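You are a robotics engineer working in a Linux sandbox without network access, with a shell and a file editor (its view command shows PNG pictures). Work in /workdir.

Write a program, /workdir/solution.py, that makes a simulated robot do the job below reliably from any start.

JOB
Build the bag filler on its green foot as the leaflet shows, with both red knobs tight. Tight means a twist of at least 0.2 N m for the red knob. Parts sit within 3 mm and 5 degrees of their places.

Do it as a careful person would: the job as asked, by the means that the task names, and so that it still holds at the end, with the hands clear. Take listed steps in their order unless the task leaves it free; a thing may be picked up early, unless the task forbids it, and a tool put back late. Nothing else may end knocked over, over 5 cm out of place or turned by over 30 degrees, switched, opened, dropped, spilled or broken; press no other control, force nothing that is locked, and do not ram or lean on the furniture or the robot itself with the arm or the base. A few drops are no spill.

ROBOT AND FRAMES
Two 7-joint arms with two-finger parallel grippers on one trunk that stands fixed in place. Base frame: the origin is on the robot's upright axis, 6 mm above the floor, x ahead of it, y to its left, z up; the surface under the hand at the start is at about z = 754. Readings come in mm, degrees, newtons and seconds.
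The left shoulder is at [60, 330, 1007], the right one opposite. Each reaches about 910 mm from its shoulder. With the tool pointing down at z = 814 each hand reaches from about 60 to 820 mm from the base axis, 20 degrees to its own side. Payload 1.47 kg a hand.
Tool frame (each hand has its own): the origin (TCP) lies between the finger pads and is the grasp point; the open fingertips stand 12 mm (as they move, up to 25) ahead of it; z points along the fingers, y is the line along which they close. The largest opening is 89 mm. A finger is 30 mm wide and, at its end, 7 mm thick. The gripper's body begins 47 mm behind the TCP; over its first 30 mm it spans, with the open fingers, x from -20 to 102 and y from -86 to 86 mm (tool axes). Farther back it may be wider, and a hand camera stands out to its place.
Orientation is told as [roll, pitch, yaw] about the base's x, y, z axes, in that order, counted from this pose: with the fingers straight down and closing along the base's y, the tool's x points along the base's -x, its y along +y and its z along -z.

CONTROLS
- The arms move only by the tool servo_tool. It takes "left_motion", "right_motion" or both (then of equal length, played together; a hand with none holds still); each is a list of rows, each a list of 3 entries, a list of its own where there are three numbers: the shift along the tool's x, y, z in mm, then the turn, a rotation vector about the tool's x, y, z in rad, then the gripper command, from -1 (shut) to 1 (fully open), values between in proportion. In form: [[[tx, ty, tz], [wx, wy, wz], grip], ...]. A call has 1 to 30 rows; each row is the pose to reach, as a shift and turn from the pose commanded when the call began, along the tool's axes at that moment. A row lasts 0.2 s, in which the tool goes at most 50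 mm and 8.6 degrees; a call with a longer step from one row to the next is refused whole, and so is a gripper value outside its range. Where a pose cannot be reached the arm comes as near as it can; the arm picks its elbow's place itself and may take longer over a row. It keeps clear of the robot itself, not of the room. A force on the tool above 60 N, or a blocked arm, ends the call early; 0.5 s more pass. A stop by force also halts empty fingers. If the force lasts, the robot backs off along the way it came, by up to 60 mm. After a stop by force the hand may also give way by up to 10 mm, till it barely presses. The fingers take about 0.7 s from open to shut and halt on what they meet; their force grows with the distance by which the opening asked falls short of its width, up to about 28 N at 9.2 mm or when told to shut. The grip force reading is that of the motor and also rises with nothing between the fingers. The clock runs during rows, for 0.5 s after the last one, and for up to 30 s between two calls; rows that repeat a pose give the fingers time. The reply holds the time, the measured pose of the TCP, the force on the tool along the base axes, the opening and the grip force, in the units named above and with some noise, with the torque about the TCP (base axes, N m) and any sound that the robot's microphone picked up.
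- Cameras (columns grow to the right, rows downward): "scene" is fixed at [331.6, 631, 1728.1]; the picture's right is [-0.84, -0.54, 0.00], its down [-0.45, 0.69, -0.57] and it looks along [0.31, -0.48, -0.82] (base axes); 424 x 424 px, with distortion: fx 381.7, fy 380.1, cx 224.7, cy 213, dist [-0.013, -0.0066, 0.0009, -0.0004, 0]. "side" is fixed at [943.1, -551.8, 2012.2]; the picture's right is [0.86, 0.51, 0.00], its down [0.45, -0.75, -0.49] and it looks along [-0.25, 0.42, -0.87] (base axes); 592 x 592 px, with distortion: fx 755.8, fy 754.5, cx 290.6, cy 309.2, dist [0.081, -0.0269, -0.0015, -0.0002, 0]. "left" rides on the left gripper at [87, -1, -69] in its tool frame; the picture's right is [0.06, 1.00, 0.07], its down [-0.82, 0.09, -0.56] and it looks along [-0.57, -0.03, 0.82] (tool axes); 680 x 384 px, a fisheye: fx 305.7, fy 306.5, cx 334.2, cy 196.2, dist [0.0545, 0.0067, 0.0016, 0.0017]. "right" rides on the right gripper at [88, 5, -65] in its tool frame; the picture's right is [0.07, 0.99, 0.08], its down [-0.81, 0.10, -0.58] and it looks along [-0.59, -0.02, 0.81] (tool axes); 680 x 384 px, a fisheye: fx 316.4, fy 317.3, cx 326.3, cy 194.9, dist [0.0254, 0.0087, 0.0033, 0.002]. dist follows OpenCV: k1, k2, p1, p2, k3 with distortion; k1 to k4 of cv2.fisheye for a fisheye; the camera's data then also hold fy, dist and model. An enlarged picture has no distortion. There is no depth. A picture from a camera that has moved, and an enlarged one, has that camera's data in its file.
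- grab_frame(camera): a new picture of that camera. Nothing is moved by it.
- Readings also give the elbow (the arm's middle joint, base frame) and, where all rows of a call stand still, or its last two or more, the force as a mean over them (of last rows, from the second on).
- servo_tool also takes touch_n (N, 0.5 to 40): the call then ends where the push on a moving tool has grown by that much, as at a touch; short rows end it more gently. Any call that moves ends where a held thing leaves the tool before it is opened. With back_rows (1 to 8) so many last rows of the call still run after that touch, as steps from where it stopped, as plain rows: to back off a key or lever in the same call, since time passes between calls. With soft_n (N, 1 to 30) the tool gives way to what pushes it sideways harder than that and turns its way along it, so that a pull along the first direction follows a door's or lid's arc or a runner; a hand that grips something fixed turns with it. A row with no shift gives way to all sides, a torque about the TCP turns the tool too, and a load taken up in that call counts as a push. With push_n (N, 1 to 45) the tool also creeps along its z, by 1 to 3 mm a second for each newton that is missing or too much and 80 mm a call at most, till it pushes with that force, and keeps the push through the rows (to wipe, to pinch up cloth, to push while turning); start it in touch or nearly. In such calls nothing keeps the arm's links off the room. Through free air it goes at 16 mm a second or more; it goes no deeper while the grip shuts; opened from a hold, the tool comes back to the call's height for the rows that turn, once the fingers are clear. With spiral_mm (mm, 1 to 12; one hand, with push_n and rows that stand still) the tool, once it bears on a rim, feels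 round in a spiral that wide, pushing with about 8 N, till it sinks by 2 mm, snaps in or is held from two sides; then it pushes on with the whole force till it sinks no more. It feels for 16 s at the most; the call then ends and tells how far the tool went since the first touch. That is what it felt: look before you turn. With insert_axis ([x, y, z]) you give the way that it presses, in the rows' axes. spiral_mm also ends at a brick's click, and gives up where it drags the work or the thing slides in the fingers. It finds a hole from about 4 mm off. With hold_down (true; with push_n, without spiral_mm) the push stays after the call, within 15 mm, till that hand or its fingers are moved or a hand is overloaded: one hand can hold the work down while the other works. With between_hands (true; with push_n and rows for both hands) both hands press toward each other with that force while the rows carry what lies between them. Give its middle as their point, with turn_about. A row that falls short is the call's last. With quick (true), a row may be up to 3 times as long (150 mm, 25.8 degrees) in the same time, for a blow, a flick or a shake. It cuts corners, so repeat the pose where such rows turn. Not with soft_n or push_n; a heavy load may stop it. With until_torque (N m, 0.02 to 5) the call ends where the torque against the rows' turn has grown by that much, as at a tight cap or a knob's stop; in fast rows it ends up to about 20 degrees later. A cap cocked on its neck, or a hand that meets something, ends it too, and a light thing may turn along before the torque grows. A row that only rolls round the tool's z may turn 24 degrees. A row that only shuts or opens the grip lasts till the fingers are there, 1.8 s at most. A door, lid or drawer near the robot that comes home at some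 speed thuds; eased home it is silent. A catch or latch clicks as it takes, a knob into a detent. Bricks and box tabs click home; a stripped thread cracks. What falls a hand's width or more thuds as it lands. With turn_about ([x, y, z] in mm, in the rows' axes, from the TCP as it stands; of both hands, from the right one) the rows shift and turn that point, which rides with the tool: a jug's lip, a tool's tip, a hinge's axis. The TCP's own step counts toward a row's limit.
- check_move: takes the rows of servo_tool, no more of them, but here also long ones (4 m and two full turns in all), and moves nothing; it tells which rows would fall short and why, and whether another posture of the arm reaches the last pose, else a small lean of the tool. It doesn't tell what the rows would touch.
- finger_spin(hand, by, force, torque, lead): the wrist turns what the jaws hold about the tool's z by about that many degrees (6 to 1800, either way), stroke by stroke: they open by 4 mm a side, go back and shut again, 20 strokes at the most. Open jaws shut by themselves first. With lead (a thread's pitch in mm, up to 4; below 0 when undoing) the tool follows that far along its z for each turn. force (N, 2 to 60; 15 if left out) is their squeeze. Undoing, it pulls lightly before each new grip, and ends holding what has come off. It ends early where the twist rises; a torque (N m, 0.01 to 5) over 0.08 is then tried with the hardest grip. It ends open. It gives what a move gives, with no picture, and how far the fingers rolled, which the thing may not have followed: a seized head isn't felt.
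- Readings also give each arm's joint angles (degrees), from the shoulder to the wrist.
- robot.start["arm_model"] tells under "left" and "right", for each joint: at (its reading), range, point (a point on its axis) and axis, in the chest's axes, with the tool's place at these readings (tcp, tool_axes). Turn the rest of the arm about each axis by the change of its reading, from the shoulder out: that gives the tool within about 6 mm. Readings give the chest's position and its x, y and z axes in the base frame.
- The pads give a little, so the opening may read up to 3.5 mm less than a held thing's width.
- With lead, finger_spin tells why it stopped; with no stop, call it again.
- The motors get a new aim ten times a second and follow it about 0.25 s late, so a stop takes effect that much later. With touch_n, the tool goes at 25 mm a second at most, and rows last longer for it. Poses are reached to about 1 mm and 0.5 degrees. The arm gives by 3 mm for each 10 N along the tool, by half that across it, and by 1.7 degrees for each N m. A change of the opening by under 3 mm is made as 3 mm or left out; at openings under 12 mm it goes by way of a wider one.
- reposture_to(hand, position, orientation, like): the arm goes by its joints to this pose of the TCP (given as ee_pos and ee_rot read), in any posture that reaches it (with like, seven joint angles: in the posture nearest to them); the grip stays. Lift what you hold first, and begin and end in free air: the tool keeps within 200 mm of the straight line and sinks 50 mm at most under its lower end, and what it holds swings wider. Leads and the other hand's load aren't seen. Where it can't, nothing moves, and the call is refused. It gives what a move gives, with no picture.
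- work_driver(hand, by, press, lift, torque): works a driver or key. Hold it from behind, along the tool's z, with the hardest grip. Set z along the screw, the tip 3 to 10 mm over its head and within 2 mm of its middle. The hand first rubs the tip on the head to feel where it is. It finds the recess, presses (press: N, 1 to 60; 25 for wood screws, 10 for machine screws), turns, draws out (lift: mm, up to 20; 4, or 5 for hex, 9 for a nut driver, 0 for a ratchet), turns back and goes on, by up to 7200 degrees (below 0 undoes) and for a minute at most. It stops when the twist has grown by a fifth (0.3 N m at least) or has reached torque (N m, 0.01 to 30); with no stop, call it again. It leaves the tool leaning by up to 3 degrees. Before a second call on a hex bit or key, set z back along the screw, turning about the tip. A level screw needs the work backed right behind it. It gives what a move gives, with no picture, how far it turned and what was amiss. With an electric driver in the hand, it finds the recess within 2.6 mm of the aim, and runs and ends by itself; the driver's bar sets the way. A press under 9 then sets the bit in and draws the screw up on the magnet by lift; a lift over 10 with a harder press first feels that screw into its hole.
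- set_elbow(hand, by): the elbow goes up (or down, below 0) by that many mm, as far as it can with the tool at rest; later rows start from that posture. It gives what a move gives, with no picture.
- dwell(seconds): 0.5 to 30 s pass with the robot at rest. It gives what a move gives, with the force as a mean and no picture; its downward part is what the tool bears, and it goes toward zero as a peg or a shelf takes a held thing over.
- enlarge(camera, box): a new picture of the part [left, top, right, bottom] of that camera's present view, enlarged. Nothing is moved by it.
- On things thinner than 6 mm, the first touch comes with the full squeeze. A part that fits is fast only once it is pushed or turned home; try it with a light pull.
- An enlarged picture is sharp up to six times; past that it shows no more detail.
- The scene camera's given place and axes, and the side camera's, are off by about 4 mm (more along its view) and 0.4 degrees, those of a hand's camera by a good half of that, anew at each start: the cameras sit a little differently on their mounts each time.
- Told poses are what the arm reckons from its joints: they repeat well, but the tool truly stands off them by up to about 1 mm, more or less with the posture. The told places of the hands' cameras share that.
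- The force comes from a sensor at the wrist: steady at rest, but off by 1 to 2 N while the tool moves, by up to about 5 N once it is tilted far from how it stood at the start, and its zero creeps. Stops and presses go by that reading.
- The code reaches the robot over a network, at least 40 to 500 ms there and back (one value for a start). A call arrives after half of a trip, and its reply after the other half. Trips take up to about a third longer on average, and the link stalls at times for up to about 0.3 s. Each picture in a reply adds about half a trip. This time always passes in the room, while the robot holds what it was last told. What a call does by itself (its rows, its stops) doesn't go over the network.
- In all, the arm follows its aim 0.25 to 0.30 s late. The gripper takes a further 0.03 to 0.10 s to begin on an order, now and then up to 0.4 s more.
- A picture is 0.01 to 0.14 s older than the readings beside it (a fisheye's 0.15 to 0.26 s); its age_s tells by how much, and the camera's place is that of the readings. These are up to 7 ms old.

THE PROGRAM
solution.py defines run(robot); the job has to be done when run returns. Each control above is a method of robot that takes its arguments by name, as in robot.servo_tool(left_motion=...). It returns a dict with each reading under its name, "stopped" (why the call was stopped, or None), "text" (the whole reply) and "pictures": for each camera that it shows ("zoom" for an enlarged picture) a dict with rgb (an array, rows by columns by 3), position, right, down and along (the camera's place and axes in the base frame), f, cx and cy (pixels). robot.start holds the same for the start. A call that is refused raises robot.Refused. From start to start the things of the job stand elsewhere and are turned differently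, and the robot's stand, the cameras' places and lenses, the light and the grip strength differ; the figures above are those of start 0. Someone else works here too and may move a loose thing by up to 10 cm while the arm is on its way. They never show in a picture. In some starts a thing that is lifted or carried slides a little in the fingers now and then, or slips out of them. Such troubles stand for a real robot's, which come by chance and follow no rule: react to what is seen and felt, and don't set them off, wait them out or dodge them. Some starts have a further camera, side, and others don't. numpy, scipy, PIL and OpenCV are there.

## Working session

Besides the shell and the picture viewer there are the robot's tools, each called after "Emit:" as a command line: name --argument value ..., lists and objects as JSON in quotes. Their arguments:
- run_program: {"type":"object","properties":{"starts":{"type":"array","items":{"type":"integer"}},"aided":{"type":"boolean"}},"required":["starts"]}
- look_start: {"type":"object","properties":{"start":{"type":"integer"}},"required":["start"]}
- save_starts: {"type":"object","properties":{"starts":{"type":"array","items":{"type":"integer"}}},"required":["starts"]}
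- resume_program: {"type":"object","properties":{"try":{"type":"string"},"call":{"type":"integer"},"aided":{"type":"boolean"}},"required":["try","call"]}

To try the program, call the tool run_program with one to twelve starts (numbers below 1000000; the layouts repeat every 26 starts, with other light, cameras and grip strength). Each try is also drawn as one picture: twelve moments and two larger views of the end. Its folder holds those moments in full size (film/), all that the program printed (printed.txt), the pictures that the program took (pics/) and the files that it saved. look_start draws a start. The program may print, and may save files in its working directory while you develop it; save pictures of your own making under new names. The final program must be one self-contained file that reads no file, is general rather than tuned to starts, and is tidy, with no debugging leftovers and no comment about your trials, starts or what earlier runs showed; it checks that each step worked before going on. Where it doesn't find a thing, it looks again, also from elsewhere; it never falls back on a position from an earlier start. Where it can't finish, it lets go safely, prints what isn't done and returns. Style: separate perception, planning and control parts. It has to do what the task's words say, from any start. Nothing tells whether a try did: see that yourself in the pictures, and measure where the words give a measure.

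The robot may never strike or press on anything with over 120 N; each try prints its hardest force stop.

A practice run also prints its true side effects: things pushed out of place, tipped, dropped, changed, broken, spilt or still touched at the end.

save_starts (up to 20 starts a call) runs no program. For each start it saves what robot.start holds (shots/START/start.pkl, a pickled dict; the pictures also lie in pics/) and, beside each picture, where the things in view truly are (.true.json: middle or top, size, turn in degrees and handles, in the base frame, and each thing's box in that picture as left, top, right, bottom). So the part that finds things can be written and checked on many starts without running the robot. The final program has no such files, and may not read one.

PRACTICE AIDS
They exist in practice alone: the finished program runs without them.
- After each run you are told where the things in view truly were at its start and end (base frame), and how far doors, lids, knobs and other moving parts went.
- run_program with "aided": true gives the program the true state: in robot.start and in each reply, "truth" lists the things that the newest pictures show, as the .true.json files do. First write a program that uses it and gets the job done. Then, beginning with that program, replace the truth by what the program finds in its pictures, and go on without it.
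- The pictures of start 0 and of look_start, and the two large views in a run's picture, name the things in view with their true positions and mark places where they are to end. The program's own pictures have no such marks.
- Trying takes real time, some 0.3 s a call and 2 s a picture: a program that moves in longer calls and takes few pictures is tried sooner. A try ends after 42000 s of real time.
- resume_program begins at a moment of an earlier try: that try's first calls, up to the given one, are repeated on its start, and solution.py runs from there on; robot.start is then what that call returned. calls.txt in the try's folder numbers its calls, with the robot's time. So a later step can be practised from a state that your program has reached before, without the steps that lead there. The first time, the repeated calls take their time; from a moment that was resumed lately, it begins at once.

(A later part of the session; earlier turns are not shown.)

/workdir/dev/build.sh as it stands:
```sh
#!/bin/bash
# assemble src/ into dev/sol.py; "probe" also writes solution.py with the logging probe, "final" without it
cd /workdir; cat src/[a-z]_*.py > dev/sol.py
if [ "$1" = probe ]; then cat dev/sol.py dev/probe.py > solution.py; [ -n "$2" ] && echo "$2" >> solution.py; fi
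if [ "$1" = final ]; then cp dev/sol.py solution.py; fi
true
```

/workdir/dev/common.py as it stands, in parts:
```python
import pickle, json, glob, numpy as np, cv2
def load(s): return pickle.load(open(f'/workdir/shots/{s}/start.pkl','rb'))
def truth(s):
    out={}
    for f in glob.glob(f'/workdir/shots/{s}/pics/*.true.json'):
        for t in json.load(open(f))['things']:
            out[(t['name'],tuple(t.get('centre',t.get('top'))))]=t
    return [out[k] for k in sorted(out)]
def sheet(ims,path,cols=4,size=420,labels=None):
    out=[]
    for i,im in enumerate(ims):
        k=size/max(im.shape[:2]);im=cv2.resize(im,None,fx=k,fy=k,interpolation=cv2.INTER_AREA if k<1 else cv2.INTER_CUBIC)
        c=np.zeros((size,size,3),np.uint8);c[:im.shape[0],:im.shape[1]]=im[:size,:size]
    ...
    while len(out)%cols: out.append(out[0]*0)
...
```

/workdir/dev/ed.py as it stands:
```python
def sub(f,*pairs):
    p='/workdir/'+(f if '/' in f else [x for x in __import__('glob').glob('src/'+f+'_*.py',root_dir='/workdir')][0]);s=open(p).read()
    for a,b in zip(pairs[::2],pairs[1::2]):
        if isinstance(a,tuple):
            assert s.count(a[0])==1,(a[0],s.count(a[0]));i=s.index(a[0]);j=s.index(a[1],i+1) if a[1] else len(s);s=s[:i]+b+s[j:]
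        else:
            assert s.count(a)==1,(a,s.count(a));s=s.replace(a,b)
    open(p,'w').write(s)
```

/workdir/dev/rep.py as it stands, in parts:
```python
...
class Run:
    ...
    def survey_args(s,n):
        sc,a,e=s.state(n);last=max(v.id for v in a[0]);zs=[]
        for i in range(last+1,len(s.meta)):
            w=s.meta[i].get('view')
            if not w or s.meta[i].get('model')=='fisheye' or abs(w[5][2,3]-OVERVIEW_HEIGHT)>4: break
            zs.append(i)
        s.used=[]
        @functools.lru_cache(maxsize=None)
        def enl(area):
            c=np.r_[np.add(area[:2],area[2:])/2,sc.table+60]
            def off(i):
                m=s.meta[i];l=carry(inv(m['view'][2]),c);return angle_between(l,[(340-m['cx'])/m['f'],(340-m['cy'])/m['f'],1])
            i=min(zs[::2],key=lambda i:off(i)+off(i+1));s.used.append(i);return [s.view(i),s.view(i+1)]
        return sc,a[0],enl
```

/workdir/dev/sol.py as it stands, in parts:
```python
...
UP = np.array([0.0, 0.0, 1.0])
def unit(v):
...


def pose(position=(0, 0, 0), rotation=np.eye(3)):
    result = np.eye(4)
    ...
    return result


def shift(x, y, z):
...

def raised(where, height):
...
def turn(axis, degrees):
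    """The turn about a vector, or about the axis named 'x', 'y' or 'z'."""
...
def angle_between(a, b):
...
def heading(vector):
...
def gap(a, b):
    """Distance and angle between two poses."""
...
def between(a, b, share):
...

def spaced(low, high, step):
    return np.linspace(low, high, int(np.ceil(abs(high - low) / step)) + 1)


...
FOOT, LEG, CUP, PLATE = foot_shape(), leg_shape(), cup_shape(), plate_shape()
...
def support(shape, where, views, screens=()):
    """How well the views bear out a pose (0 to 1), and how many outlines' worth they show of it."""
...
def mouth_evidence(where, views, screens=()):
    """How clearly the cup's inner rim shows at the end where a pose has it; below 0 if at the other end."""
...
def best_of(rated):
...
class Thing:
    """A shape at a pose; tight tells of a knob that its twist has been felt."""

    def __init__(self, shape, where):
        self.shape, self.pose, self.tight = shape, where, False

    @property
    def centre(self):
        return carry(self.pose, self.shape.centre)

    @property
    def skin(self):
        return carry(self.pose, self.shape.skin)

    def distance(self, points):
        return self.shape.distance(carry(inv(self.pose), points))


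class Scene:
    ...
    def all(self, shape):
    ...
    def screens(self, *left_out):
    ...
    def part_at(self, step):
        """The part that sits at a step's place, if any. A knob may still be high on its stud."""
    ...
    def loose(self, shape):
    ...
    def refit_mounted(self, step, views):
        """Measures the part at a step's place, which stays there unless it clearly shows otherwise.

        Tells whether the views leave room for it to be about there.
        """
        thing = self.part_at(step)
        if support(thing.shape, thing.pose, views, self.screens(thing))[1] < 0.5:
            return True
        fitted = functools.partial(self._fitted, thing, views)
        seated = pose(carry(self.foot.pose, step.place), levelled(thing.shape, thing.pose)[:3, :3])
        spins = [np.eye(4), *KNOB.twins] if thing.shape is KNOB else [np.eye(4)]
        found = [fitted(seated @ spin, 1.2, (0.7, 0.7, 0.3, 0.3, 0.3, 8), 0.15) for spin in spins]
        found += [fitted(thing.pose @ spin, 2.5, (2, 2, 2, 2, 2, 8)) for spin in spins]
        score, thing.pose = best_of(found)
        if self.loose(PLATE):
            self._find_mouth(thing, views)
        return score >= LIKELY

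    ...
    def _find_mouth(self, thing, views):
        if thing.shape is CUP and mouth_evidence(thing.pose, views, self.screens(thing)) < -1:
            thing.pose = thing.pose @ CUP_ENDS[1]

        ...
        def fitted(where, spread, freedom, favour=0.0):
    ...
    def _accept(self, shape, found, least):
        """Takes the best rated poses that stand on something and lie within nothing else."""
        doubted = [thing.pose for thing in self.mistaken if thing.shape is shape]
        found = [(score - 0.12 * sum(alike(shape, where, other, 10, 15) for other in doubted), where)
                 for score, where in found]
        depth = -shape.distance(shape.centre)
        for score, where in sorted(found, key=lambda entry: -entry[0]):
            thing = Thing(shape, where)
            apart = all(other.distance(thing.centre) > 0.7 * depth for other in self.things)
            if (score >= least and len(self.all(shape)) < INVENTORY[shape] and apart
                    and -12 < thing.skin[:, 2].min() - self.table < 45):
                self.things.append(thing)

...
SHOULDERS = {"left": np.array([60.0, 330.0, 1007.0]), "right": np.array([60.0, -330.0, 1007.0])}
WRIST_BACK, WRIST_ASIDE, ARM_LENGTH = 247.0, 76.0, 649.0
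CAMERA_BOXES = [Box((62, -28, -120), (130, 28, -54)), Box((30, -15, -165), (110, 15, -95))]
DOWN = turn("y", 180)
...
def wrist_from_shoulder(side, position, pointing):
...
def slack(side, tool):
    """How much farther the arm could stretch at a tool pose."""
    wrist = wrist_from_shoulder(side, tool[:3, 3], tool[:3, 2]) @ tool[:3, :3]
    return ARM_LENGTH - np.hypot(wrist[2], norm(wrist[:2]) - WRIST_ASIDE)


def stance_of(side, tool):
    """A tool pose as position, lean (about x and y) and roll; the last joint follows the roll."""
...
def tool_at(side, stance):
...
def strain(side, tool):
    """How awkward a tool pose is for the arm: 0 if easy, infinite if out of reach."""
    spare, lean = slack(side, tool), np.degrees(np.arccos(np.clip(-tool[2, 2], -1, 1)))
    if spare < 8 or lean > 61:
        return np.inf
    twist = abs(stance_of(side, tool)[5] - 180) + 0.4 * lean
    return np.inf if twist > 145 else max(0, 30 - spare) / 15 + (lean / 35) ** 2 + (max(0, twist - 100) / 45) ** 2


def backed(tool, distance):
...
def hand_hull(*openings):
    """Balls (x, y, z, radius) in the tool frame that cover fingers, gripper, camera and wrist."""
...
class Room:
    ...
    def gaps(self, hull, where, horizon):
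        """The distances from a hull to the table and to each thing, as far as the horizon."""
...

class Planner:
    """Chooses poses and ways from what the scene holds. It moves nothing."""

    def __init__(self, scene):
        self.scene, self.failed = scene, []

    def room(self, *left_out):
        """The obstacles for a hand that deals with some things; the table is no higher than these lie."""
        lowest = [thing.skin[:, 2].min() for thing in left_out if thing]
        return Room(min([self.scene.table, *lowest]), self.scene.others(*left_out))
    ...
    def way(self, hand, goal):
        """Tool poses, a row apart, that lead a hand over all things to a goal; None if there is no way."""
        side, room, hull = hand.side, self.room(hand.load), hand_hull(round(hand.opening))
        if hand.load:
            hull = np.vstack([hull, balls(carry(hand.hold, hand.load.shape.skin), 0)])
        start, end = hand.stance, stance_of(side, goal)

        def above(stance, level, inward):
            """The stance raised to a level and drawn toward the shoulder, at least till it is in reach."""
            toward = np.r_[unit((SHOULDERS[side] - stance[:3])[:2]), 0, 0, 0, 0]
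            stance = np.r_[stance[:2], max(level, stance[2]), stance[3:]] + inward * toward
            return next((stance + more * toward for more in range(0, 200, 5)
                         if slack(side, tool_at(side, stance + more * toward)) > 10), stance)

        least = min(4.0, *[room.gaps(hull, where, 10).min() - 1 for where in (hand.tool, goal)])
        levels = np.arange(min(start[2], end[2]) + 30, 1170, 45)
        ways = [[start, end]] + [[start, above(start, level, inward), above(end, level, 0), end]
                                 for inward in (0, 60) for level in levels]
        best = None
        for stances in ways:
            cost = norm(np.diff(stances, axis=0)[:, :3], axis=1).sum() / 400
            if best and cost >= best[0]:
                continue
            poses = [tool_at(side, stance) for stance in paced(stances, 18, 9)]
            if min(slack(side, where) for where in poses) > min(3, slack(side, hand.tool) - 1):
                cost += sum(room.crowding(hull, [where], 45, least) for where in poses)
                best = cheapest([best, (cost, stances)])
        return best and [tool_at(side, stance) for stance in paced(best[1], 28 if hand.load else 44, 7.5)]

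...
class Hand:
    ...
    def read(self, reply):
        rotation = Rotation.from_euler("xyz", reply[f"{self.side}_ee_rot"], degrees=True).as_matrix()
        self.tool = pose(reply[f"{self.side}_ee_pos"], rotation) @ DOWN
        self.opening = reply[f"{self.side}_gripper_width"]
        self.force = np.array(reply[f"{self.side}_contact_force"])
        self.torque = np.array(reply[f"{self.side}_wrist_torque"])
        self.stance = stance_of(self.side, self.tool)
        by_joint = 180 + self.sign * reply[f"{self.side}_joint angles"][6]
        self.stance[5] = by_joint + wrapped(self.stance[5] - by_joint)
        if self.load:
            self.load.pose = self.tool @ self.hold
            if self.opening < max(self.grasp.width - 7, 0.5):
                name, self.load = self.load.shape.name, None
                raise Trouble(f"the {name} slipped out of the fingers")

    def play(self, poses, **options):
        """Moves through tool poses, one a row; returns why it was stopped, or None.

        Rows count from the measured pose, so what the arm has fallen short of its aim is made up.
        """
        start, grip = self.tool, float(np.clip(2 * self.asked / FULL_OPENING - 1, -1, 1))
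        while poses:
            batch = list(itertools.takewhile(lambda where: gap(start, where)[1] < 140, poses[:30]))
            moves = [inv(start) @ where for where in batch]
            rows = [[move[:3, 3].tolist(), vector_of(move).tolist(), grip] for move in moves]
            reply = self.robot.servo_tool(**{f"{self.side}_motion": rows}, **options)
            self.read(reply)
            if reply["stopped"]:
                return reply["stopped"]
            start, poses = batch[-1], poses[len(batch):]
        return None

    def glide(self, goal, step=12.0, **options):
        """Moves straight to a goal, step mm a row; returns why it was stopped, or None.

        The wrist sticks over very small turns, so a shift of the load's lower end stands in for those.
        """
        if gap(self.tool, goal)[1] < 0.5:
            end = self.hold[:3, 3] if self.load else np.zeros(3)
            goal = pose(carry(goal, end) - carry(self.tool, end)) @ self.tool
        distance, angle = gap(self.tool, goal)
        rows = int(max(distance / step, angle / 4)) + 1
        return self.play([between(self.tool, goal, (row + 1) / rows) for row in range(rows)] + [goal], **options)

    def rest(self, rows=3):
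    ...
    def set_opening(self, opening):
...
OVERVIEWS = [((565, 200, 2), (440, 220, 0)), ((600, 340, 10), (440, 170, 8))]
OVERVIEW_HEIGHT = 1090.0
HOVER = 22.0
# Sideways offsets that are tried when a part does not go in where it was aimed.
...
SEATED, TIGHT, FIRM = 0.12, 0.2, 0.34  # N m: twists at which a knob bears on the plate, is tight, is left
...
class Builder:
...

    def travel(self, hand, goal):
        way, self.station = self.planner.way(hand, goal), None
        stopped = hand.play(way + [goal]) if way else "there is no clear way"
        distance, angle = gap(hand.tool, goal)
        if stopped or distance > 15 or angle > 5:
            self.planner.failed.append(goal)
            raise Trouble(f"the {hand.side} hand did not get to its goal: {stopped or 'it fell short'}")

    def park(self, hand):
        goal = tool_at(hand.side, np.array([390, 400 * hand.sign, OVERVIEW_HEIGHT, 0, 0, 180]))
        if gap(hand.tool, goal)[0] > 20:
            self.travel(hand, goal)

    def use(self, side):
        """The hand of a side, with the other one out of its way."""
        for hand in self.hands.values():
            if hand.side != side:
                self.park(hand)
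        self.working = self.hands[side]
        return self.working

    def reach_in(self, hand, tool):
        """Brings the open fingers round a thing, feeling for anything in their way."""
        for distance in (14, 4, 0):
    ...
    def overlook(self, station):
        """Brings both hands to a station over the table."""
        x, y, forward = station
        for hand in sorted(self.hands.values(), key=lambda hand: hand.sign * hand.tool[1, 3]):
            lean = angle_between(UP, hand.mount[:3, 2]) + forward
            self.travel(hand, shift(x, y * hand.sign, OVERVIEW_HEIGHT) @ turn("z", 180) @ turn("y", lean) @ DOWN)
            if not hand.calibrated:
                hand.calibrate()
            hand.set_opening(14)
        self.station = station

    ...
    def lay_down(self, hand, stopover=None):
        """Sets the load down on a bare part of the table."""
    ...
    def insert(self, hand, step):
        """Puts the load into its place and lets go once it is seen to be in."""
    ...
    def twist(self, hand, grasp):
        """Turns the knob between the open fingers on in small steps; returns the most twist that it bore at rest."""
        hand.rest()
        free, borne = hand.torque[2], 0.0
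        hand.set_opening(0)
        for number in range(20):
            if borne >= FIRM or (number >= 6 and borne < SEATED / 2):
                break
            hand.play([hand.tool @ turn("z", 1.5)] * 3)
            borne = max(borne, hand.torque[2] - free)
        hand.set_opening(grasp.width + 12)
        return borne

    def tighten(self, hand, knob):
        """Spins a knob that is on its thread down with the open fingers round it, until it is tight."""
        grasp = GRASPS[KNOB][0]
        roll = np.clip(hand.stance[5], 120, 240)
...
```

Emit:
resume_program --try "018_start140" --call 140

```text
start 140: the program ran to its end; ended at 296 s after 20 calls; force stops 0; side effects: none; picture: runs/019_start140/film.png
truly, at the start (base frame, mm): green filler foot middle [683.0, 28.0, 776.0], turned -15.0 degrees; square leg middle [643.0, 257.0, 835.0], turned -3.0 degrees; square leg middle [634.0, 188.0, 835.0], turned -103.0 degrees; white bag cup middle [746.0, -371.0, 784.0], turned 84.0 degrees; green bridge plate middle [515.0, -241.0, 781.0], turned -97.0 degrees; orange hopper middle [671.0, -250.0, 814.0], turned 172.0 degrees; red knob middle [603.0, 245.0, 788.0], turned 51.0 degrees; red knob middle [575.0, 186.0, 788.0], turned 113.0 degrees; leg block middle [614.0, 226.0, 768.0], turned -98.0 degrees; hopper board middle [584.0, -250.0, 781.0], turned -97.0 degrees
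truly, at the end (base frame, mm): green filler foot middle [565.0, 43.0, 776.0], turned -6.0 degrees; square leg middle [645.0, 35.0, 841.0], turned -6.0 degrees; square leg middle [485.0, 51.0, 841.0], turned -96.0 degrees; white bag cup middle [746.0, -371.0, 784.0], turned 84.0 degrees; green bridge plate middle [515.0, -241.0, 781.0], turned -97.0 degrees; orange hopper middle [671.0, -250.0, 814.0], turned 172.0 degrees; red knob middle [603.0, 245.0, 788.0], turned 51.0 degrees; red knob middle [574.0, 186.0, 788.0], turned 113.0 degrees; white counting dish middle [247.0, -604.0, 774.0], turned -136.0 degrees; hopper board middle [584.0, -250.0, 781.0], turned -97.0 degrees; leg block middle [613.0, 226.0, 768.0], turned -98.0 degrees; kitchen scale middle [536.0, -671.0, 767.0], turned -56.0 degrees
truly, parts that move: carton flap turns from 0 (shut) to 80 (open) degrees: -0.1 at the start, -0.1 to -0.1 on the way, -0.1 at the end; kitchen scale tare button slides from 0 (shut) to 2 (open) mm: -0 at the start, -0 to -0 on the way, -0 at the end
32.8, 11.2, 63.3, -5.8, 84.0, -102.1]
right_elbow: [231.0, -221.9, 1224.9]
right hand out of reach, approached as far as the arm can: row 1
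chest position: [-0.0, -0.0, 1007.0]
chest axes: [[1.0, 0.0, 0.0], [0.0, 1.0, 0.0], [0.0, 0.0, 1.0]]
{'stopped': None, 'text': 'every row is in reach', 'every row is in reach': '', 'pictures': {}}
a 274.9 [624.5, -358.4, 902.6] [43.5, -13.7, -82.0] [ 49.  24. -66. 132. -64. -24. -38.] [ 187. -258. 1266.] None 285
{'stopped': None, 'text': 'every row is in reach', 'every row is in reach': '', 'pictures': {}}
b 280.7 [648.4, -363.4, 941.4] [-26.8, 37.6, 135.9] [  4.   8. -10. 134. -15.  -8.  45.] [ 154. -332. 1289.] None 148
{'stopped': None, 'text': 'every row is in reach', 'every row is in reach': '', 'pictures': {}}
c 284.9 [655.0, -365.1, 941.3] [-43.9, -0.2, 80.0] [ 38.  12. -39. 132.  16.  -5.  87.] [ 160. -293. 1285.] None 81
elbow 285.8 [655.0, -365.1, 941.3] [-43.9, -0.2, 80.0] [ 38.  12. -39. 132.  16.  -5.  87.] [ 160. -293. 1285.] None 81
h: 88.9
right_gripper_force: 0.1
right_joint angles: [38.2, 12.1, -38.8, 132.2, 15.5, -5.0, 87.1]
right_elbow: [159.9, -292.9, 1285.1]
right hand out of reach, approached as far as the arm can: row 1
chest position: [-0.0, -0.0, 1007.0]
chest axes: [[1.0, 0.0, 0.0], [0.0, 1.0, 0.0], [0.0, 0.0, 1.0]]
up 288.6 [655.1, -365.4, 1061.0] [-43.7, -0.1, 80.2] [ 74.  -9. -76. 122. -37.  20. 125.] [  99. -377. 1298.] None 81
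rep 291.8 [389.9, -399.9, 1090.0] [0.3, 0.0, 168.0] [-11. -27.  -0. 122.  -0.  85.   0.] [ -25. -314. 1292.] None 180
 -0.6]
right_wrist_torque: [0.05, 0.02, -0.02]
right_gripper_width: 88.9
right_gripper_force: 0.0
right_joint angles: [-11.1, -27.1, -0.5, 122.5, -0.5, 84.6, 0.5]
right_elbow: [-25.1, -314.0, 1292.0]
chest position: [-0.0, -0.0, 1007.0]
chest axes: [[1.0, 0.0, 0.0], [0.0, 1.0, 0.0], [0.0, 0.0, 1.0]]
rep 292.6 [390.1, -400.1, 1090.1] [0.2, 0.0, 168.0] [-11. -27.  -1. 122.  -0.  85.   0.] [ -25. -314. 1292.] None 180
 -0.4]
right_wrist_torque: [0.05, 0.03, -0.02]
right_gripper_width: 88.9
right_gripper_force: 0.1
right_joint angles: [-11.1, -27.1, -0.6, 122.4, -0.5, 84.7, 0.5]
right_elbow: [-25.1, -314.0, 1292.0]
chest position: [-0.0, -0.0, 1007.0]
chest axes: [[1.0, 0.0, 0.0], [0.0, 1.0, 0.0], [0.0, 0.0, 1.0]]
elbow 294.5 [389.9, -401.0, 1089.6] [0.3, 0.0, 167.9] [ 58. -47. -44. 120. -31.  96.  33.] [  -7. -509. 1235.] None 180
elbow 296.2 [390.0, -399.8, 1089.9] [-0.2, -0.2, 168.0] [  1. -27. -10. 122.  -4.  85.   4.] [ -29. -340. 1291.] None 180
```

```bash
cd /workdir/dev && cat data.py | head -60; ls ../runs/017_start132/pics/*.png | sort | tail -8; python - <<'E'
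from data import *
fs=sorted(glob.glob('../runs/017_start132/pics/*.png'))[-6:]
sheet([cv2.imread(f)[:,:,::-1] for f in fs],'z.jpg',3,560,list(range(6)))
E
```

```text
import os; os.environ['OMP_NUM_THREADS']=os.environ['OPENBLAS_NUM_THREADS']='1'
from common import *
exec("from %s import *"%os.environ.get("SOL","sol"))
import time,sys
cv2.setNumThreads(1)
np.set_printoptions(suppress=True,precision=2,linewidth=170)
RUNS=sorted(glob.glob('/workdir/runs/007_*')+glob.glob('/workdir/runs/008_*'))
NAMES={'green filler foot':(FOOT,18.5),'square leg':(LEG,70.75),'white bag cup':(CUP,49.5),'green bridge plate':(PLATE,5),'orange hopper':(HOPPER,48.5),'red knob':(KNOB,10.5),'leg block':(BLOCK,10),'hopper board':(BOARD,23)}
def loadrun(r):
    P=pickle.load(open(r+'/pics.pkl','rb'));tr={}
    for p in P:
        for t in p['truth'] or []:
            if not any(k[0]==t['name'] and norm(np.array(k[1])-t['centre'])<8 for k in tr): tr[t['name'],tuple(t['centre'])]=t
    W={p['cam']:white_of(p['rgb']) for p in P if p.get('tag')=='survey'}
    return P,list(tr.values()),W
def mkview(p,W,mount=None,screen=True):
    C=camera_pose(p)
    if mount is not None: C=C@mount[p['cam']]
    return View(p,C,W[p['cam']],[(gripper_boxes(p.get('w',0)),p['tool'])] if screen and 'tool' in p else [])
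def overlay(view,bodies,screens=(),im=None):
    im=view.picture['rgb'].copy() if im is None else im
    for b in bodies:
        t=Trace(view,[b],screens)
        for u,m in zip(t.pixels,t.matches()): cv2.circle(im,tuple(int(x) for x in np.round(u*8)),4 if view.fisheye else 11,(0,255,255) if m>.5 else (255,0,255),-1,cv2.LINE_AA,3)
    return im
../runs/017_start132/pics/591_zoom.png
../runs/017_start132/pics/594_zoom.png
../runs/017_start132/pics/596_zoom.png
../runs/017_start132/pics/600_zoom.png
../runs/017_start132/pics/602_zoom.png
../runs/017_start132/pics/604_zoom.png
../runs/017_start132/pics/606_zoom.png
../runs/017_start132/pics/609_zoom.png
```

View /workdir/dev/z.jpg

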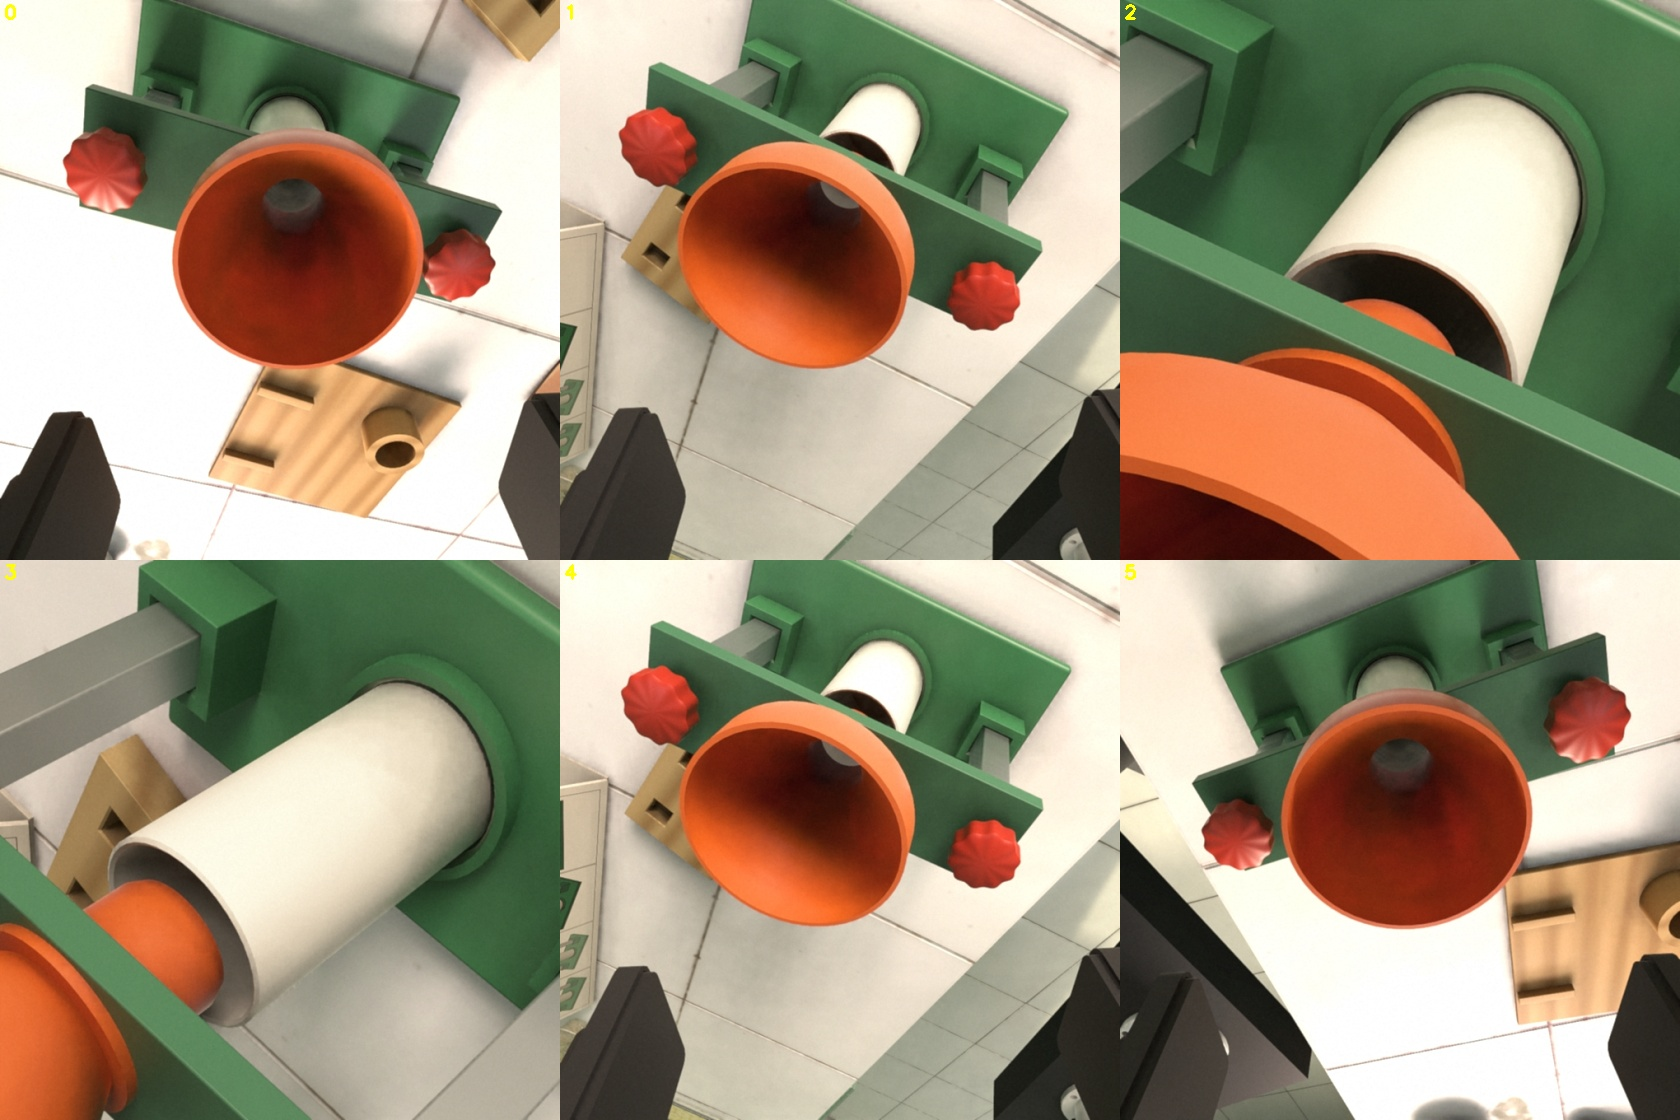

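```bash
cd /workdir && python - <<'E'
import sys;sys.path.insert(0,'dev')
from ed import sub
sub('d',
'''    """A shape at a pose; tight tells of a knob that its twist has been felt."""

    def __init__(self, shape, where):
        self.shape, self.pose, self.tight = shape, where, False
''','''    """A shape at a pose. seated: a close look has shown it in its place; tight: its twist has been felt."""

    def __init__(self, shape, where):
        self.shape, self.pose, self.seated, self.tight = shape, where, False, False
''',
'''        thing = self.part_at(step)
        if support(thing.shape, thing.pose, views, self.screens(thing))[1] < 0.5:
''','''        thing = self.part_at(step)
        covered = thing.shape is CUP and not self.loose(PLATE)
        if covered or support(thing.shape, thing.pose, views, self.screens(thing))[1] < 0.5:
''',
'''        found += [fitted(thing.pose @ spin, 2.5, (2, 2, 2, 2, 2, 8)) for spin in spins]
        score, thing.pose = best_of(found)
        if self.loose(PLATE):
            self._find_mouth(thing, views)
''','''        found += [fitted(thing.pose @ spin, 2.5, (2, 2, 2, 2, 2, 8)) for spin in spins if not thing.seated]
        score, thing.pose = best_of(found)
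        self._find_mouth(thing, views)
''',
'''        if thing.shape is CUP and mouth_evidence(''','''        if thing.shape is CUP and not thing.seated and mouth_evidence(''',
'''            apart = all(other''','''            apart = shape is FOOT or all(other''')
sub('e',
'''WRIST_BACK, WRIST_ASIDE, ARM_LENGTH = 247.0, 76.0, 649.0
''','''UPPER_ARM, FOREARM, FOREARM_KINK = 297.8, 351.2, 12.8
WRIST_BACK, WRIST_ASIDE = 247.0, 76.0
USUAL_POSTURE = [0, -20, 0, 110, 0, 85, 0]
ALOFT = 1090.0  # a tool height well above all things
''',
'''    return ARM_LENGTH - np.hypot(wrist[2], norm(wrist[:2]) - WRIST_ASIDE)
''','''    return UPPER_ARM + FOREARM - np.hypot(wrist[2], norm(wrist[:2]) - WRIST_ASIDE)


def wrist_bend(side, tool):
    """How far the tool points below the forearm, with the elbow up. A wrist near straight winds up."""
    wrist = wrist_from_shoulder(side, tool[:3, 3], tool[:3, 2])
    span = UPPER_ARM + FOREARM - slack(side, tool)
    corner = np.degrees(np.arccos(np.clip((FOREARM ** 2 + span ** 2 - UPPER_ARM ** 2) / (2 * FOREARM * span), -1, 1)))
    lean = heading([-tool[2, 2], tool[:2, 2] @ unit(wrist[:2])])
    return angle_between(-UP, wrist) - corner - FOREARM_KINK - lean
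''',
'''    return np.inf if twist > 145 else max(0, 30 - spare) / 15 + (lean / 35) ** 2 + (max(0, twist - 100) / 45) ** 2
''','''    if twist > 145:
        return np.inf
    straight = max(0, 20 - wrist_bend(side, tool)) / 20
    return max(0, 30 - spare) / 15 + (lean / 35) ** 2 + (max(0, twist - 100) / 45) ** 2 + straight
''',
'''class Planner:
''','''def above(side, stance, level, inward=0.0):
    """A stance raised to a level and drawn toward the shoulder, at least till it is in reach."""
    toward = np.r_[unit((SHOULDERS[side] - stance[:3])[:2]), 0, 0, 0, 0]
    stance = np.r_[stance[:2], max(level, stance[2]), stance[3:]] + inward * toward
    return next((stance + more * toward for more in range(0, 200, 5)
                 if slack(side, tool_at(side, stance + more * toward)) > 10), stance)


class Planner:
''',
('''
        def above(stance, level, inward):''','''        least = min(4.0'''),'',
'above(start, level, inward), above(end, level, 0), end]','above(side, start, level, inward), above(side, end, level), end]')
sub('f',
'''        self.stance = stance_of(self.side, self.tool)
        by_joint = 180 + self.sign * reply[f"{self.side}_joint angles"][6]
''','''        joints = reply[f"{self.side}_joint angles"]
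        self.wound = abs(joints[4]) > 40
        self.stance = stance_of(self.side, self.tool)
        by_joint = 180 + self.sign * joints[6]
''',
'''        while poses:
            batch''','''        poses = [where for ends in zip([start] + poses, poses) for where in stepped(*ends, 48, 8.2)]
        while poses:
            batch''',
'''        distance, angle = gap(self.tool, goal)
        rows = int(max(distance / step, angle / 4)) + 1
        return self.play([between(self.tool, goal, (row + 1) / rows) for row in range(rows)] + [goal], **options)
''','''        return self.play(stepped(self.tool, goal, step, 4) + [goal], **options)

    def reposture(self, goal):
        """Goes by the joints to a tool pose, in the arm's usual posture."""
        angles = Rotation.from_matrix((goal @ DOWN)[:3, :3]).as_euler("xyz", degrees=True)
        self.read(self.robot.reposture_to(hand=self.side, position=goal[:3, 3].tolist(), orientation=angles.tolist(),
                                          like=USUAL_POSTURE))
''',
'''OVERVIEW_HEIGHT = 1090.0
''','',
('''    def park(self, hand):''','''        self.working = self.hands[side]'''),
'''    def park(self, hand):
        """Takes a hand aside; a wrist that has wound up is unwound on the way."""
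        goal = tool_at(hand.side, np.array([390, 400 * hand.sign, ALOFT, 0, 0, 180]))
        if hand.wound:
            self.travel(hand, tool_at(hand.side, above(hand.side, np.r_[hand.stance[:5], 180], ALOFT)), exactly=False)
            hand.reposture(goal)
        elif gap(hand.tool, goal)[0] > 20:
            self.travel(hand, goal)

    def use(self, side):
        """The hand of a side, with the other one out of its way."""
        for hand in sorted(self.hands.values(), key=lambda hand: hand.side == side):
            if hand.side != side or hand.wound:
                self.park(hand)
''',
('''    def travel(self, hand, goal):''','''            self.planner.failed.append(goal)'''),
'''    def travel(self, hand, goal, exactly=True):
        """Takes a hand over all things to a goal, or at least to about its height."""
        way, self.station = self.planner.way(hand, goal), None
        stopped = hand.play(way + [goal]) if way else "there is no clear way"
        distance, angle = gap(hand.tool, goal) if exactly else (goal[2, 3] - hand.tool[2, 3] - 25, 0)
        if stopped or distance > 15 or angle > 5:
''',
'shift(x, y * hand.sign, OVERVIEW_HEIGHT)','shift(x, y * hand.sign, ALOFT)',
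('''        """Turns the knob between the open fingers on''','''        hand.set_opening(grasp.width + 12)'''),
'''        """Turns the knob between the open fingers on in small steps; returns the most twist that it bore at rest.

        The hand bears down on it meanwhile, so that the foot does not turn along on the table.
        """
        hand.rest()
        free, borne = hand.torque[2], 0.0
        hand.set_opening(0)
        hand.glide(raised(hand.tool, -3), 1)
        for number in range(14):
            if borne >= FIRM or (number >= 6 and borne < SEATED / 2):
                break
            hand.play([hand.tool @ turn("z", 1.5)] * 3)
            borne = max(borne, hand.torque[2] - free)
        hand.glide(raised(hand.tool, 3), 1)
''',
'''            if hand.load:
                self.lay_down(hand)
            hull = hand_hull(round(hand.opening))
            if self.planner.room().gaps(hull, hand.tool, 20).min() < 15:
                hand.glide(backed(hand.tool, 60))
''','''            if not hand.load and self.planner.room().gaps(hand_hull(round(hand.opening)), hand.tool, 20).min() < 15:
                hand.glide(backed(hand.tool, 60))
            if hand.wound:
                self.park(hand)
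            if hand.load:
                self.lay_down(hand)
''')
sub('a','''def spaced(low''','''def stepped(a, b, step, angle):
    """Poses after a up to b, at most a step and an angle apart."""
    count = int(max(np.divide(gap(a, b), (step, angle)))) + 1
    return [between(a, b, (number + 1) / count) for number in range(count)]


def spaced(low''')
E
sed -i 's/OVERVIEW_HEIGHT/ALOFT/g' dev/rep.py dev/sv.py; dev/build.sh; grep -n OVERVIEW_HEIGHT src/*; cat dev/t3.py; for s in 106 116 119; do dev/lg 016_start$s | grep -n "TROUBLE\|DROP" | head -24 | cut -c1-90; done
```

```text
from data import *
from multiprocessing import Pool
def true_scene(tr):
    S=Scene();S.table=[t for t in tr if 'foot' in t['name']][0]['foot_top_z'][0]
    for t in tr:
        if t['name'] in NAMES:
            sh,cz=NAMES[t['name']]
            if any(norm(carry(o.pose,[0,0,cz])-t['centre'])<8 for o in S.all(sh)): continue
            T=pose(t['centre'])@turn('z',t['yaw'])@turn('y',t['tilt'] if t['tilt']>20 else 0)@shift(0,0,-cz);S.things.append(Thing(sh,T))
            if sh is BOARD: S.things.append(Thing(FITTINGS,T))
    S.edge=pose(S.foot.pose[:3,3]-[335,0,0]);S.bare_spots=[s for s in np.array(patches(range(380,700,30),range(-450,451,30),(S.table,))) if carry(inv(S.edge),s)[0]>90]
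    return S
def job(s):
    S=true_scene(truth(s));P=Planner(S);t0=time.time();out=f'{s}:'
    if S.missing(): return out+' missing '+str([m.name for m in S.missing()])
    for _ in range(3):
        w=P.tow()
        if not w: break
        S.foot.pose=w.tools[-1]@inv(w.tools[0])@S.foot.pose;out+=f' tow {w.side[0]}{5*len(w.tools)}/{w.cost:.0f}'
    out+=f' foot {S.foot.centre[:2].round()} {wrapped(heading(S.foot.pose[:3,0]),180):.0f}'
    for st in STEPS:
        for _ in range(3):
            pl=[(P.transfer(t,S.target(st)),t) for t in S.loose(st.shape)];p,t=min(pl,key=lambda e:e[0].cost if e[0] else 1e9)
            if not p: out+=f' {st.shape.name} NONE';t.pose=S.target(st);break
            out+=f' | {st.shape.name} {p.side[0]} {angle_between(-UP,p.grasp.tool[:3,2]):.0f} c{p.cost:.0f}'+('' if p.stopover is None else ' RELAY')
            t.pose=S.target(st) if p.stopover is None else p.stopover
            if p.stopover is None: break
    return out+f' {time.time()-t0:.0f}s'
if __name__=='__main__':
    for o in Pool(2).imap(job,range(26)): print(o,flush=True)
28:165s #76 DROP leg 16 21
29:174s #79 TROUBLE the leg slipped out of the fingers
54:277s #131 DROP leg 6 12
55:283s #134 TROUBLE the leg slipped out of the fingers
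115:596s #273 TROUBLE the leg has moved
173:805s #381 DROP cup 18 21
174:813s #384 TROUBLE the cup slipped out of the fingers
219:1016s #482 DROP plate 10 31
220:1023s #485 TROUBLE the plate slipped out of the fingers
267:1162s #548 DROP knob 1 24
268:1168s #551 TROUBLE the knob slipped out of the fingers
297:1251s #583 DROP knob 10 36
298:1258s #586 TROUBLE the knob slipped out of the fingers
322:1333s #611 TROUBLE there is no way to take the knob
346:1396s #633 TROUBLE there is no way to take the knob
370:1459s #655 TROUBLE there is no way to take the knob
394:1521s #677 TROUBLE there is no way to take the knob
418:1585s #699 TROUBLE there is no way to take the knob
442:1648s #721 TROUBLE there is no way to take the knob
466:1709s #743 TROUBLE there is no way to take the knob
490:1773s #765 TROUBLE there is no way to take the knob
514:1837s #787 TROUBLE there is no way to take the knob
538:1898s #809 TROUBLE there is no way to take the knob
28:179s #75 DROP leg 10 20
29:186s #78 TROUBLE the leg slipped out of the fingers
54:277s #123 DROP leg 5 10
55:284s #126 TROUBLE the leg slipped out of the fingers
96:444s #200 TROUBLE the leg slipped out of the fingers
151:612s #291 TROUBLE the second leg does not go in
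177:711s #336 TROUBLE the leg slipped out of the fingers
240:946s #457 DROP cup 3 25
241:952s #460 TROUBLE the cup slipped out of the fingers
286:1125s #545 DROP plate 1 20
287:1131s #548 TROUBLE the plate slipped out of the fingers
312:1215s #579 TROUBLE the plate slipped out of the fingers
359:1358s #642 DROP knob 24 29
360:1368s #645 TROUBLE the knob slipped out of the fingers
397:1468s #678 TROUBLE there is no way to take the knob
421:1525s #700 TROUBLE there is no way to take the knob
445:1582s #722 TROUBLE there is no way to take the knob
469:1637s #744 TROUBLE there is no way to take the knob
493:1693s #766 TROUBLE there is no way to take the knob
517:1751s #788 TROUBLE there is no way to take the knob
541:1808s #810 TROUBLE there is no way to take the knob
565:1864s #832 TROUBLE there is no way to take the knob
28:127s #62 DROP leg 4 22
29:132s #65 TROUBLE the leg slipped out of the fingers
54:216s #111 DROP leg 6 10
55:221s #114 TROUBLE the leg slipped out of the fingers
125:520s #269 DROP cup 20 22
126:528s #272 TROUBLE the cup slipped out of the fingers
171:693s #368 DROP plate 4 27
172:699s #371 TROUBLE the plate slipped out of the fingers
197:764s #403 TROUBLE the fingers closed to 0 mm on the plate
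244:895s #467 DROP knob 1 19
245:899s #470 TROUBLE the knob slipped out of the fingers
274:977s #504 DROP knob 4 14
275:982s #507 TROUBLE the knob slipped out of the fingers
300:1044s #531 TROUBLE there is no way to take the knob
325:1108s #554 TROUBLE there is no way to take the knob
351:1171s #577 TROUBLE there is no way to take the knob
375:1236s #600 TROUBLE there is no way to take the knob
399:1296s #623 TROUBLE there is no way to take the knob
423:1356s #646 TROUBLE there is no way to take the knob
460:1466s #689 DROP hopper 2 20
461:1471s #692 TROUBLE the hopper slipped out of the fingers
485:1538s #717 TROUBLE there is no way to take the knob
509:1599s #740 TROUBLE there is no way to take the knob
533:1656s #762 TROUBLE there is no way to take the knob
```

```bash
cd /workdir && dev/lg 016_start106 596 611 | grep -i "knob\|foot@"| cut -c1-150; dev/lg 016_start116 660 678 | grep -i "knob\|foot@"| cut -c1-150;  dev/lg 016_start119 520 531 | grep -i "knob\|foot@"| cut -c1-150; dev/lg 016_start119 650 692| cut -c1-150
```

```text
 foot@[469.4 -95.6 776.4] tilt 0.0 err [-0.6 -0.6 -0.6] (0) 
 knob@[570.8 -37.1 769.9] tilt 48.3 err [-0.2 -2.1 -1.1] (50) 
 knob@[635. 48.2 780.8] tilt 85.4 err [5. -5.8 -12.2] (90) 
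1316s #605 =refit_foot[127] pic230 0.67 cam [-0. -0. -0.] [0.2 -1.1 -0.1] 1s foot@[469.3 -94.1 776.1] tilt 0.0 err [-0.7 0.9 -0.9] (0) moved 1.6 0.0
1316s #605 > locate left knob
1333s #611 =refit[133] pic232 0.87 0s knob@[571.4 -35.4 771.7] tilt 49.3 err [0.4 -0.4 0.7] (50) moved 2.6 8.4
1333s #611 =pin_down[132] pic232 1.0 0s knob@[571.4 -35.4 771.7] tilt 49.3 err [0.4 -0.4 0.7] (50) moved 2.6 8.4
1333s #611 TROUBLE there is no way to take the knob
1428s #665 =refit_foot[148] pic258 0.66 cam [-0. 0. 0.] [-0.6 0.8 -0.1] 1s foot@[486.8 -62.8 779.8] tilt 0.0 err [-0.2 1.2 -0.2] (0) moved 0.6 0.2
1428s #665 > locate right knob
1438s #669 =refit[154] pic260 0.0 0s knob@[485.1 161.5 762.4] tilt 8.7 err [0.1 0.5 -9.6] (180) moved 0.0 0.0
1438s #669 =refit[155] pic260 0.0 0s knob@[485.5 161.6 764.4] tilt 0.9 err [0.5 0.6 -7.6] (180) moved 0.0 0.0
1438s #669 =refit[156] pic260 0.0 0s knob@[485.9 159.8 766. ] tilt 38.6 err [0.9 -1.2 -6. ] (180) moved 0.0 0.0
1438s #669 =refit[157] pic260 0.0 0s knob@[488.8 162. 768.9] tilt 103.0 err [3.8 1. -3.1] (180) moved 0.0 0.0
1438s #669 =refit[158] pic260 0.91 0s knob@[485.4 161.5 771.3] tilt 178.5 err [0.4 0.5 -0.7] (180) moved 0.0 0.0
1438s #669 =pin_down[153] pic260 1.0 3s knob@[485.4 161.5 771.3] tilt 178.5 err [0.4 0.5 -0.7] (180) moved 6.0 170.3
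1457s #674 =refit_foot[159] pic262 0.66 cam [-0. 0. -0.] [-0.1 0.1 -0. ] 1s foot@[486.8 -62.8 779.8] tilt 0.0 err [-0.2 1.2 -0.2] (0) moved 0.1 0.0
1457s #674 > locate right knob
1468s #678 =refit[165] pic264 0.63 0s knob@[717.9 -107.1 776.9] tilt 90.4 err [-0.1 0.9 -0.1] (90) moved 3.5 16.7
1468s #678 =pin_down[164] pic264 1.0 2s knob@[717.9 -107.1 776.9] tilt 90.4 err [-0.1 0.9 -0.1] (90) moved 3.5 16.7
1468s #678 TROUBLE there is no way to take the knob
1031s #526 =refit_foot[119] pic195 0.69 cam [-0. 0. 0.] [-0.5 0.2 -0.1] 1s foot@[570.9 62.9 782.3] tilt 0.0 err [-0.1 -0.1 -0.7] (0) moved 2.5 0.0
1031s #526 > locate right knob
1044s #531 =refit[125] pic197 0.57 0s knob@[871.8 -148.3 778.5] tilt 61.6 err [298.8 -355.3 -20.5] (90) moved 4.9 13.9
1044s #531 =refit[126] pic197 0.61 0s knob@[887.4 -147.1 777.2] tilt 0.0 err [314.4 -354.1 -21.8] (90) moved 0.2 2.2
1044s #531 =pin_down[124] pic197 1.0 2s knob@[887.4 -147.1 777.2] tilt 0.0 err [314.4 -354.1 -21.8] (90) moved 17.8 65.2
1044s #531 TROUBLE there is no way to take the knob
1372s #657 =refit[181] pic253 0.85 1s leg block@[573.3 239.1 775. ] tilt 1.5 err [-0.7 2.1 1. ] (0) moved 0.8 1.0
1372s #657 =refit[182] pic253 0.88 1s hopper board@[770.5 -197.9 786.2] tilt 0.0 moved 0.1 0.4
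1372s #657 =survey[180] pic253 None 13s 
 leg@[490.8 73.7 846.4] tilt 0.2 err [-1.2 2.7 -0.6] (0) 
 leg@[650. 57.4 846.5] tilt 0.1 err [-1. 2.4 -0.5] (0) 
 cup@[570.8 65. 825.1] tilt 0.6 err [-1.2 3. -0.9] (0) 
 plate@[570.9 65.4 905.8] tilt 0.5 err [-1.1 2.4 -0.2] (0) 
 foot@[570.5 65.4 782. ] tilt 0.0 err [-0.5 2.4 -1. ] (0) 
 hopper@[916.5 -148.1 795.8] tilt 70.0 err [-2.5 -0.1 -0.2] (69) 
 leg block@[573.3 239.1 775. ] tilt 1.5 err [-0.7 2.1 1. ] (0) 
 knob@[572.6 208.3 798.3] tilt 90.8 err [-0.4 1.3 -0.7] (90) 
 knob@[475.1 101.7 790.7] tilt 88.5 err [-0.9 1.7 -0.3] (90) 
 hopper board@[770.5 -197.9 786.2] tilt 0.0 
1389s #658 > inspect left
1404s #664 =refit_foot[183] pic255 0.66 cam [-0. 0. 0.] [-0. 0.7 0.6] 1s foot@[571.8 64.1 782.7] tilt 0.0 err [0.8 1.1 -0.3] (0) moved 1.9 0.4
1404s #664 =refit_mounted[184] pic255 1.0 0s leg@[651.2 55.5 847.3] tilt 0.1 err [0.2 0.5 0.3] (0) moved 0.1 0.5
1404s #664 =refit_mounted[185] pic255 1.0 0s leg@[492.2 73. 847.2] tilt 0.2 err [0.2 2. 0.2] (0) moved 0.1 0.4
1404s #664 =refit_mounted[186] pic255 1.0 0s cup@[572. 63.7 825.9] tilt 0.6 err [0. 1.7 -0.1] (0) moved 0.1 0.0
1404s #664 =refit_mounted[187] pic255 1.0 0s plate@[572.1 64.1 906.7] tilt 0.5 err [0.1 1.1 0.7] (0) moved 0.2 0.1
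1404s #664 > locate left knob
1418s #669 =refit[189] pic257 0.68 0s knob@[573.3 207.8 799.6] tilt 91.0 err [0.3 0.8 0.6] (90) moved 1.5 1.5
1418s #669 =pin_down[188] pic257 1.0 0s knob@[573.3 207.8 799.6] tilt 91.0 err [0.3 0.8 0.6] (90) moved 1.5 1.5
1424s #670 > inspect right
1439s #676 =refit_foot[190] pic259 0.68 cam [-0. -0. -0.] [0.1 0.2 -0.2] 1s foot@[571. 63. 781.9] tilt 0.0 err [-0. 0. -1.1] (0) moved 1.6 0.7
1439s #676 =refit_mounted[191] pic259 1.0 0s leg@[650.4 55.5 846.5] tilt 0.1 err [-0.6 0.5 -0.5] (0) moved 0.2 1.6
1439s #676 =refit_mounted[192] pic259 1.0 0s leg@[491.2 70.9 846.4] tilt 0.1 err [-0.8 -0.1 -0.6] (0) moved 0.1 2.0
1439s #676 =refit_mounted[193] pic259 1.0 0s cup@[571.3 63. 825.1] tilt 0.7 err [-0.7 1. -0.9] (0) moved 0.4 0.0
1439s #676 =refit_mounted[194] pic259 1.0 0s plate@[571.2 63.4 905.7] tilt 0.1 err [-0.8 0.4 -0.3] (0) moved 0.4 0.5
1439s #676 > locate right hopper
1451s #680 =refit[196] pic261 0.81 0s hopper@[918.2 -148.4 795.7] tilt 69.4 err [-0.8 -0.4 -0.3] (69) moved 1.7 0.7
1451s #680 =pin_down[195] pic261 1.0 0s hopper@[918.2 -148.4 795.7] tilt 69.4 err [-0.8 -0.4 -0.3] (69) moved 1.7 0.7
1451s #680 > pick right hopper cost 11.9 lean 102 at [19.8 0. 11.8] open 59 relay True 
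1456s #683 =refit[197] pic262 0.75 0s hopper@[918.3 -148.4 795.6] tilt 69.4 err [-0.7 -0.4 -0.4] (69) moved 0.1 0.2
1466s #689 =refit_held[198] pic263 1.05 0s hopper@[918.9 -148.3 851.8] tilt 69.1 err [-0.1 0.7 -0.2] (70) moved 1.6 0.8
1466s #689 > lay_down right 
1466s #689 DROP hopper 2 20
1471s #692 TROUBLE the hopper slipped out of the fingers
```

```bash
cd /workdir && grep -l "slipped\|sliding\|unclear" runs/0{09,10,11,12,13,14,15,18}*/printed.txt; for r in 015_start110 015_start113; do echo $r; dev/lg $r | grep "TROUBLE\|refit_held\|> pick" | awk '/TROUBLE/||/pick/||$(NF-1)>2.5' | cut -c1-150; done; for f in runs/0{14,15,18}*/log.txt; do grep refit_held $f | awk -v f=$f '$(NF-1)>3.2{print substr(f,6,13),$0}' | sed 's/  */ /g'| cut -c1-160; done
```

```text
runs/011_start0/printed.txt
runs/012_start7/printed.txt
runs/015_start110/printed.txt
runs/015_start113/printed.txt
015_start110
230s #70 > pick left leg cost 0.0 lean 0 at [-0. 0. 113.3] open 44 relay False 
302s #101 > pick left leg cost 0.0 lean 0 at [-0. 0. 113.3] open 44 relay False 
374s #131 > pick right cup cost 5.0 lean 30 at [3.8 0. 86.6] open 78 relay False 
398s #141 TROUBLE the cup slipped out of the fingers
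599s #254 > pick left cup cost 7.0 lean 58 at [6.5 0. 84. ] open 78 relay False 
714s #298 > pick right plate cost 16.4 lean 30 at [6.3 0. 28.8] open 74 relay True 
784s #327 TROUBLE there is no way to take the plate
850s #352 > pick right plate cost 12.8 lean 0 at [-0. 0. 24.3] open 74 relay True 
869s #360 TROUBLE the plate slipped out of the fingers
935s #386 > pick right plate cost 14.6 lean 0 at [-0. 0. 24.3] open 74 relay True 
959s #396 TROUBLE the plate slipped out of the fingers
1025s #420 > pick right plate cost 13.1 lean 0 at [-0. 0. 24.3] open 74 relay True 
1097s #448 TROUBLE there is no way to take the plate
1162s #474 TROUBLE there is no way to take the plate
1224s #499 > pick left plate cost 3.3 lean 0 at [-0. 0. 24.3] open 74 relay False 
1239s #507 TROUBLE the plate slipped out of the fingers
015_start113
220s #75 > pick left leg cost 0.0 lean 0 at [-0. 0. 113.3] open 44 relay False 
286s #105 > pick left leg cost 0.0 lean 0 at [-0. 0. 113.3] open 44 relay False 
357s #135 > pick right cup cost 0.0 lean 0 at [-0. 0. 87.6] open 78 relay False 
431s #165 > pick left plate cost 1.6 lean 0 at [-0. 0. 24.3] open 74 relay False 
456s #176 TROUBLE the plate slipped out of the fingers
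518s #200 TROUBLE there is no way to take the plate
576s #222 TROUBLE there is no way to take the plate
634s #244 TROUBLE there is no way to take the plate
692s #266 TROUBLE there is no way to take the plate
750s #289 TROUBLE there is no way to take the plate
809s #312 TROUBLE there is no way to take the plate
```

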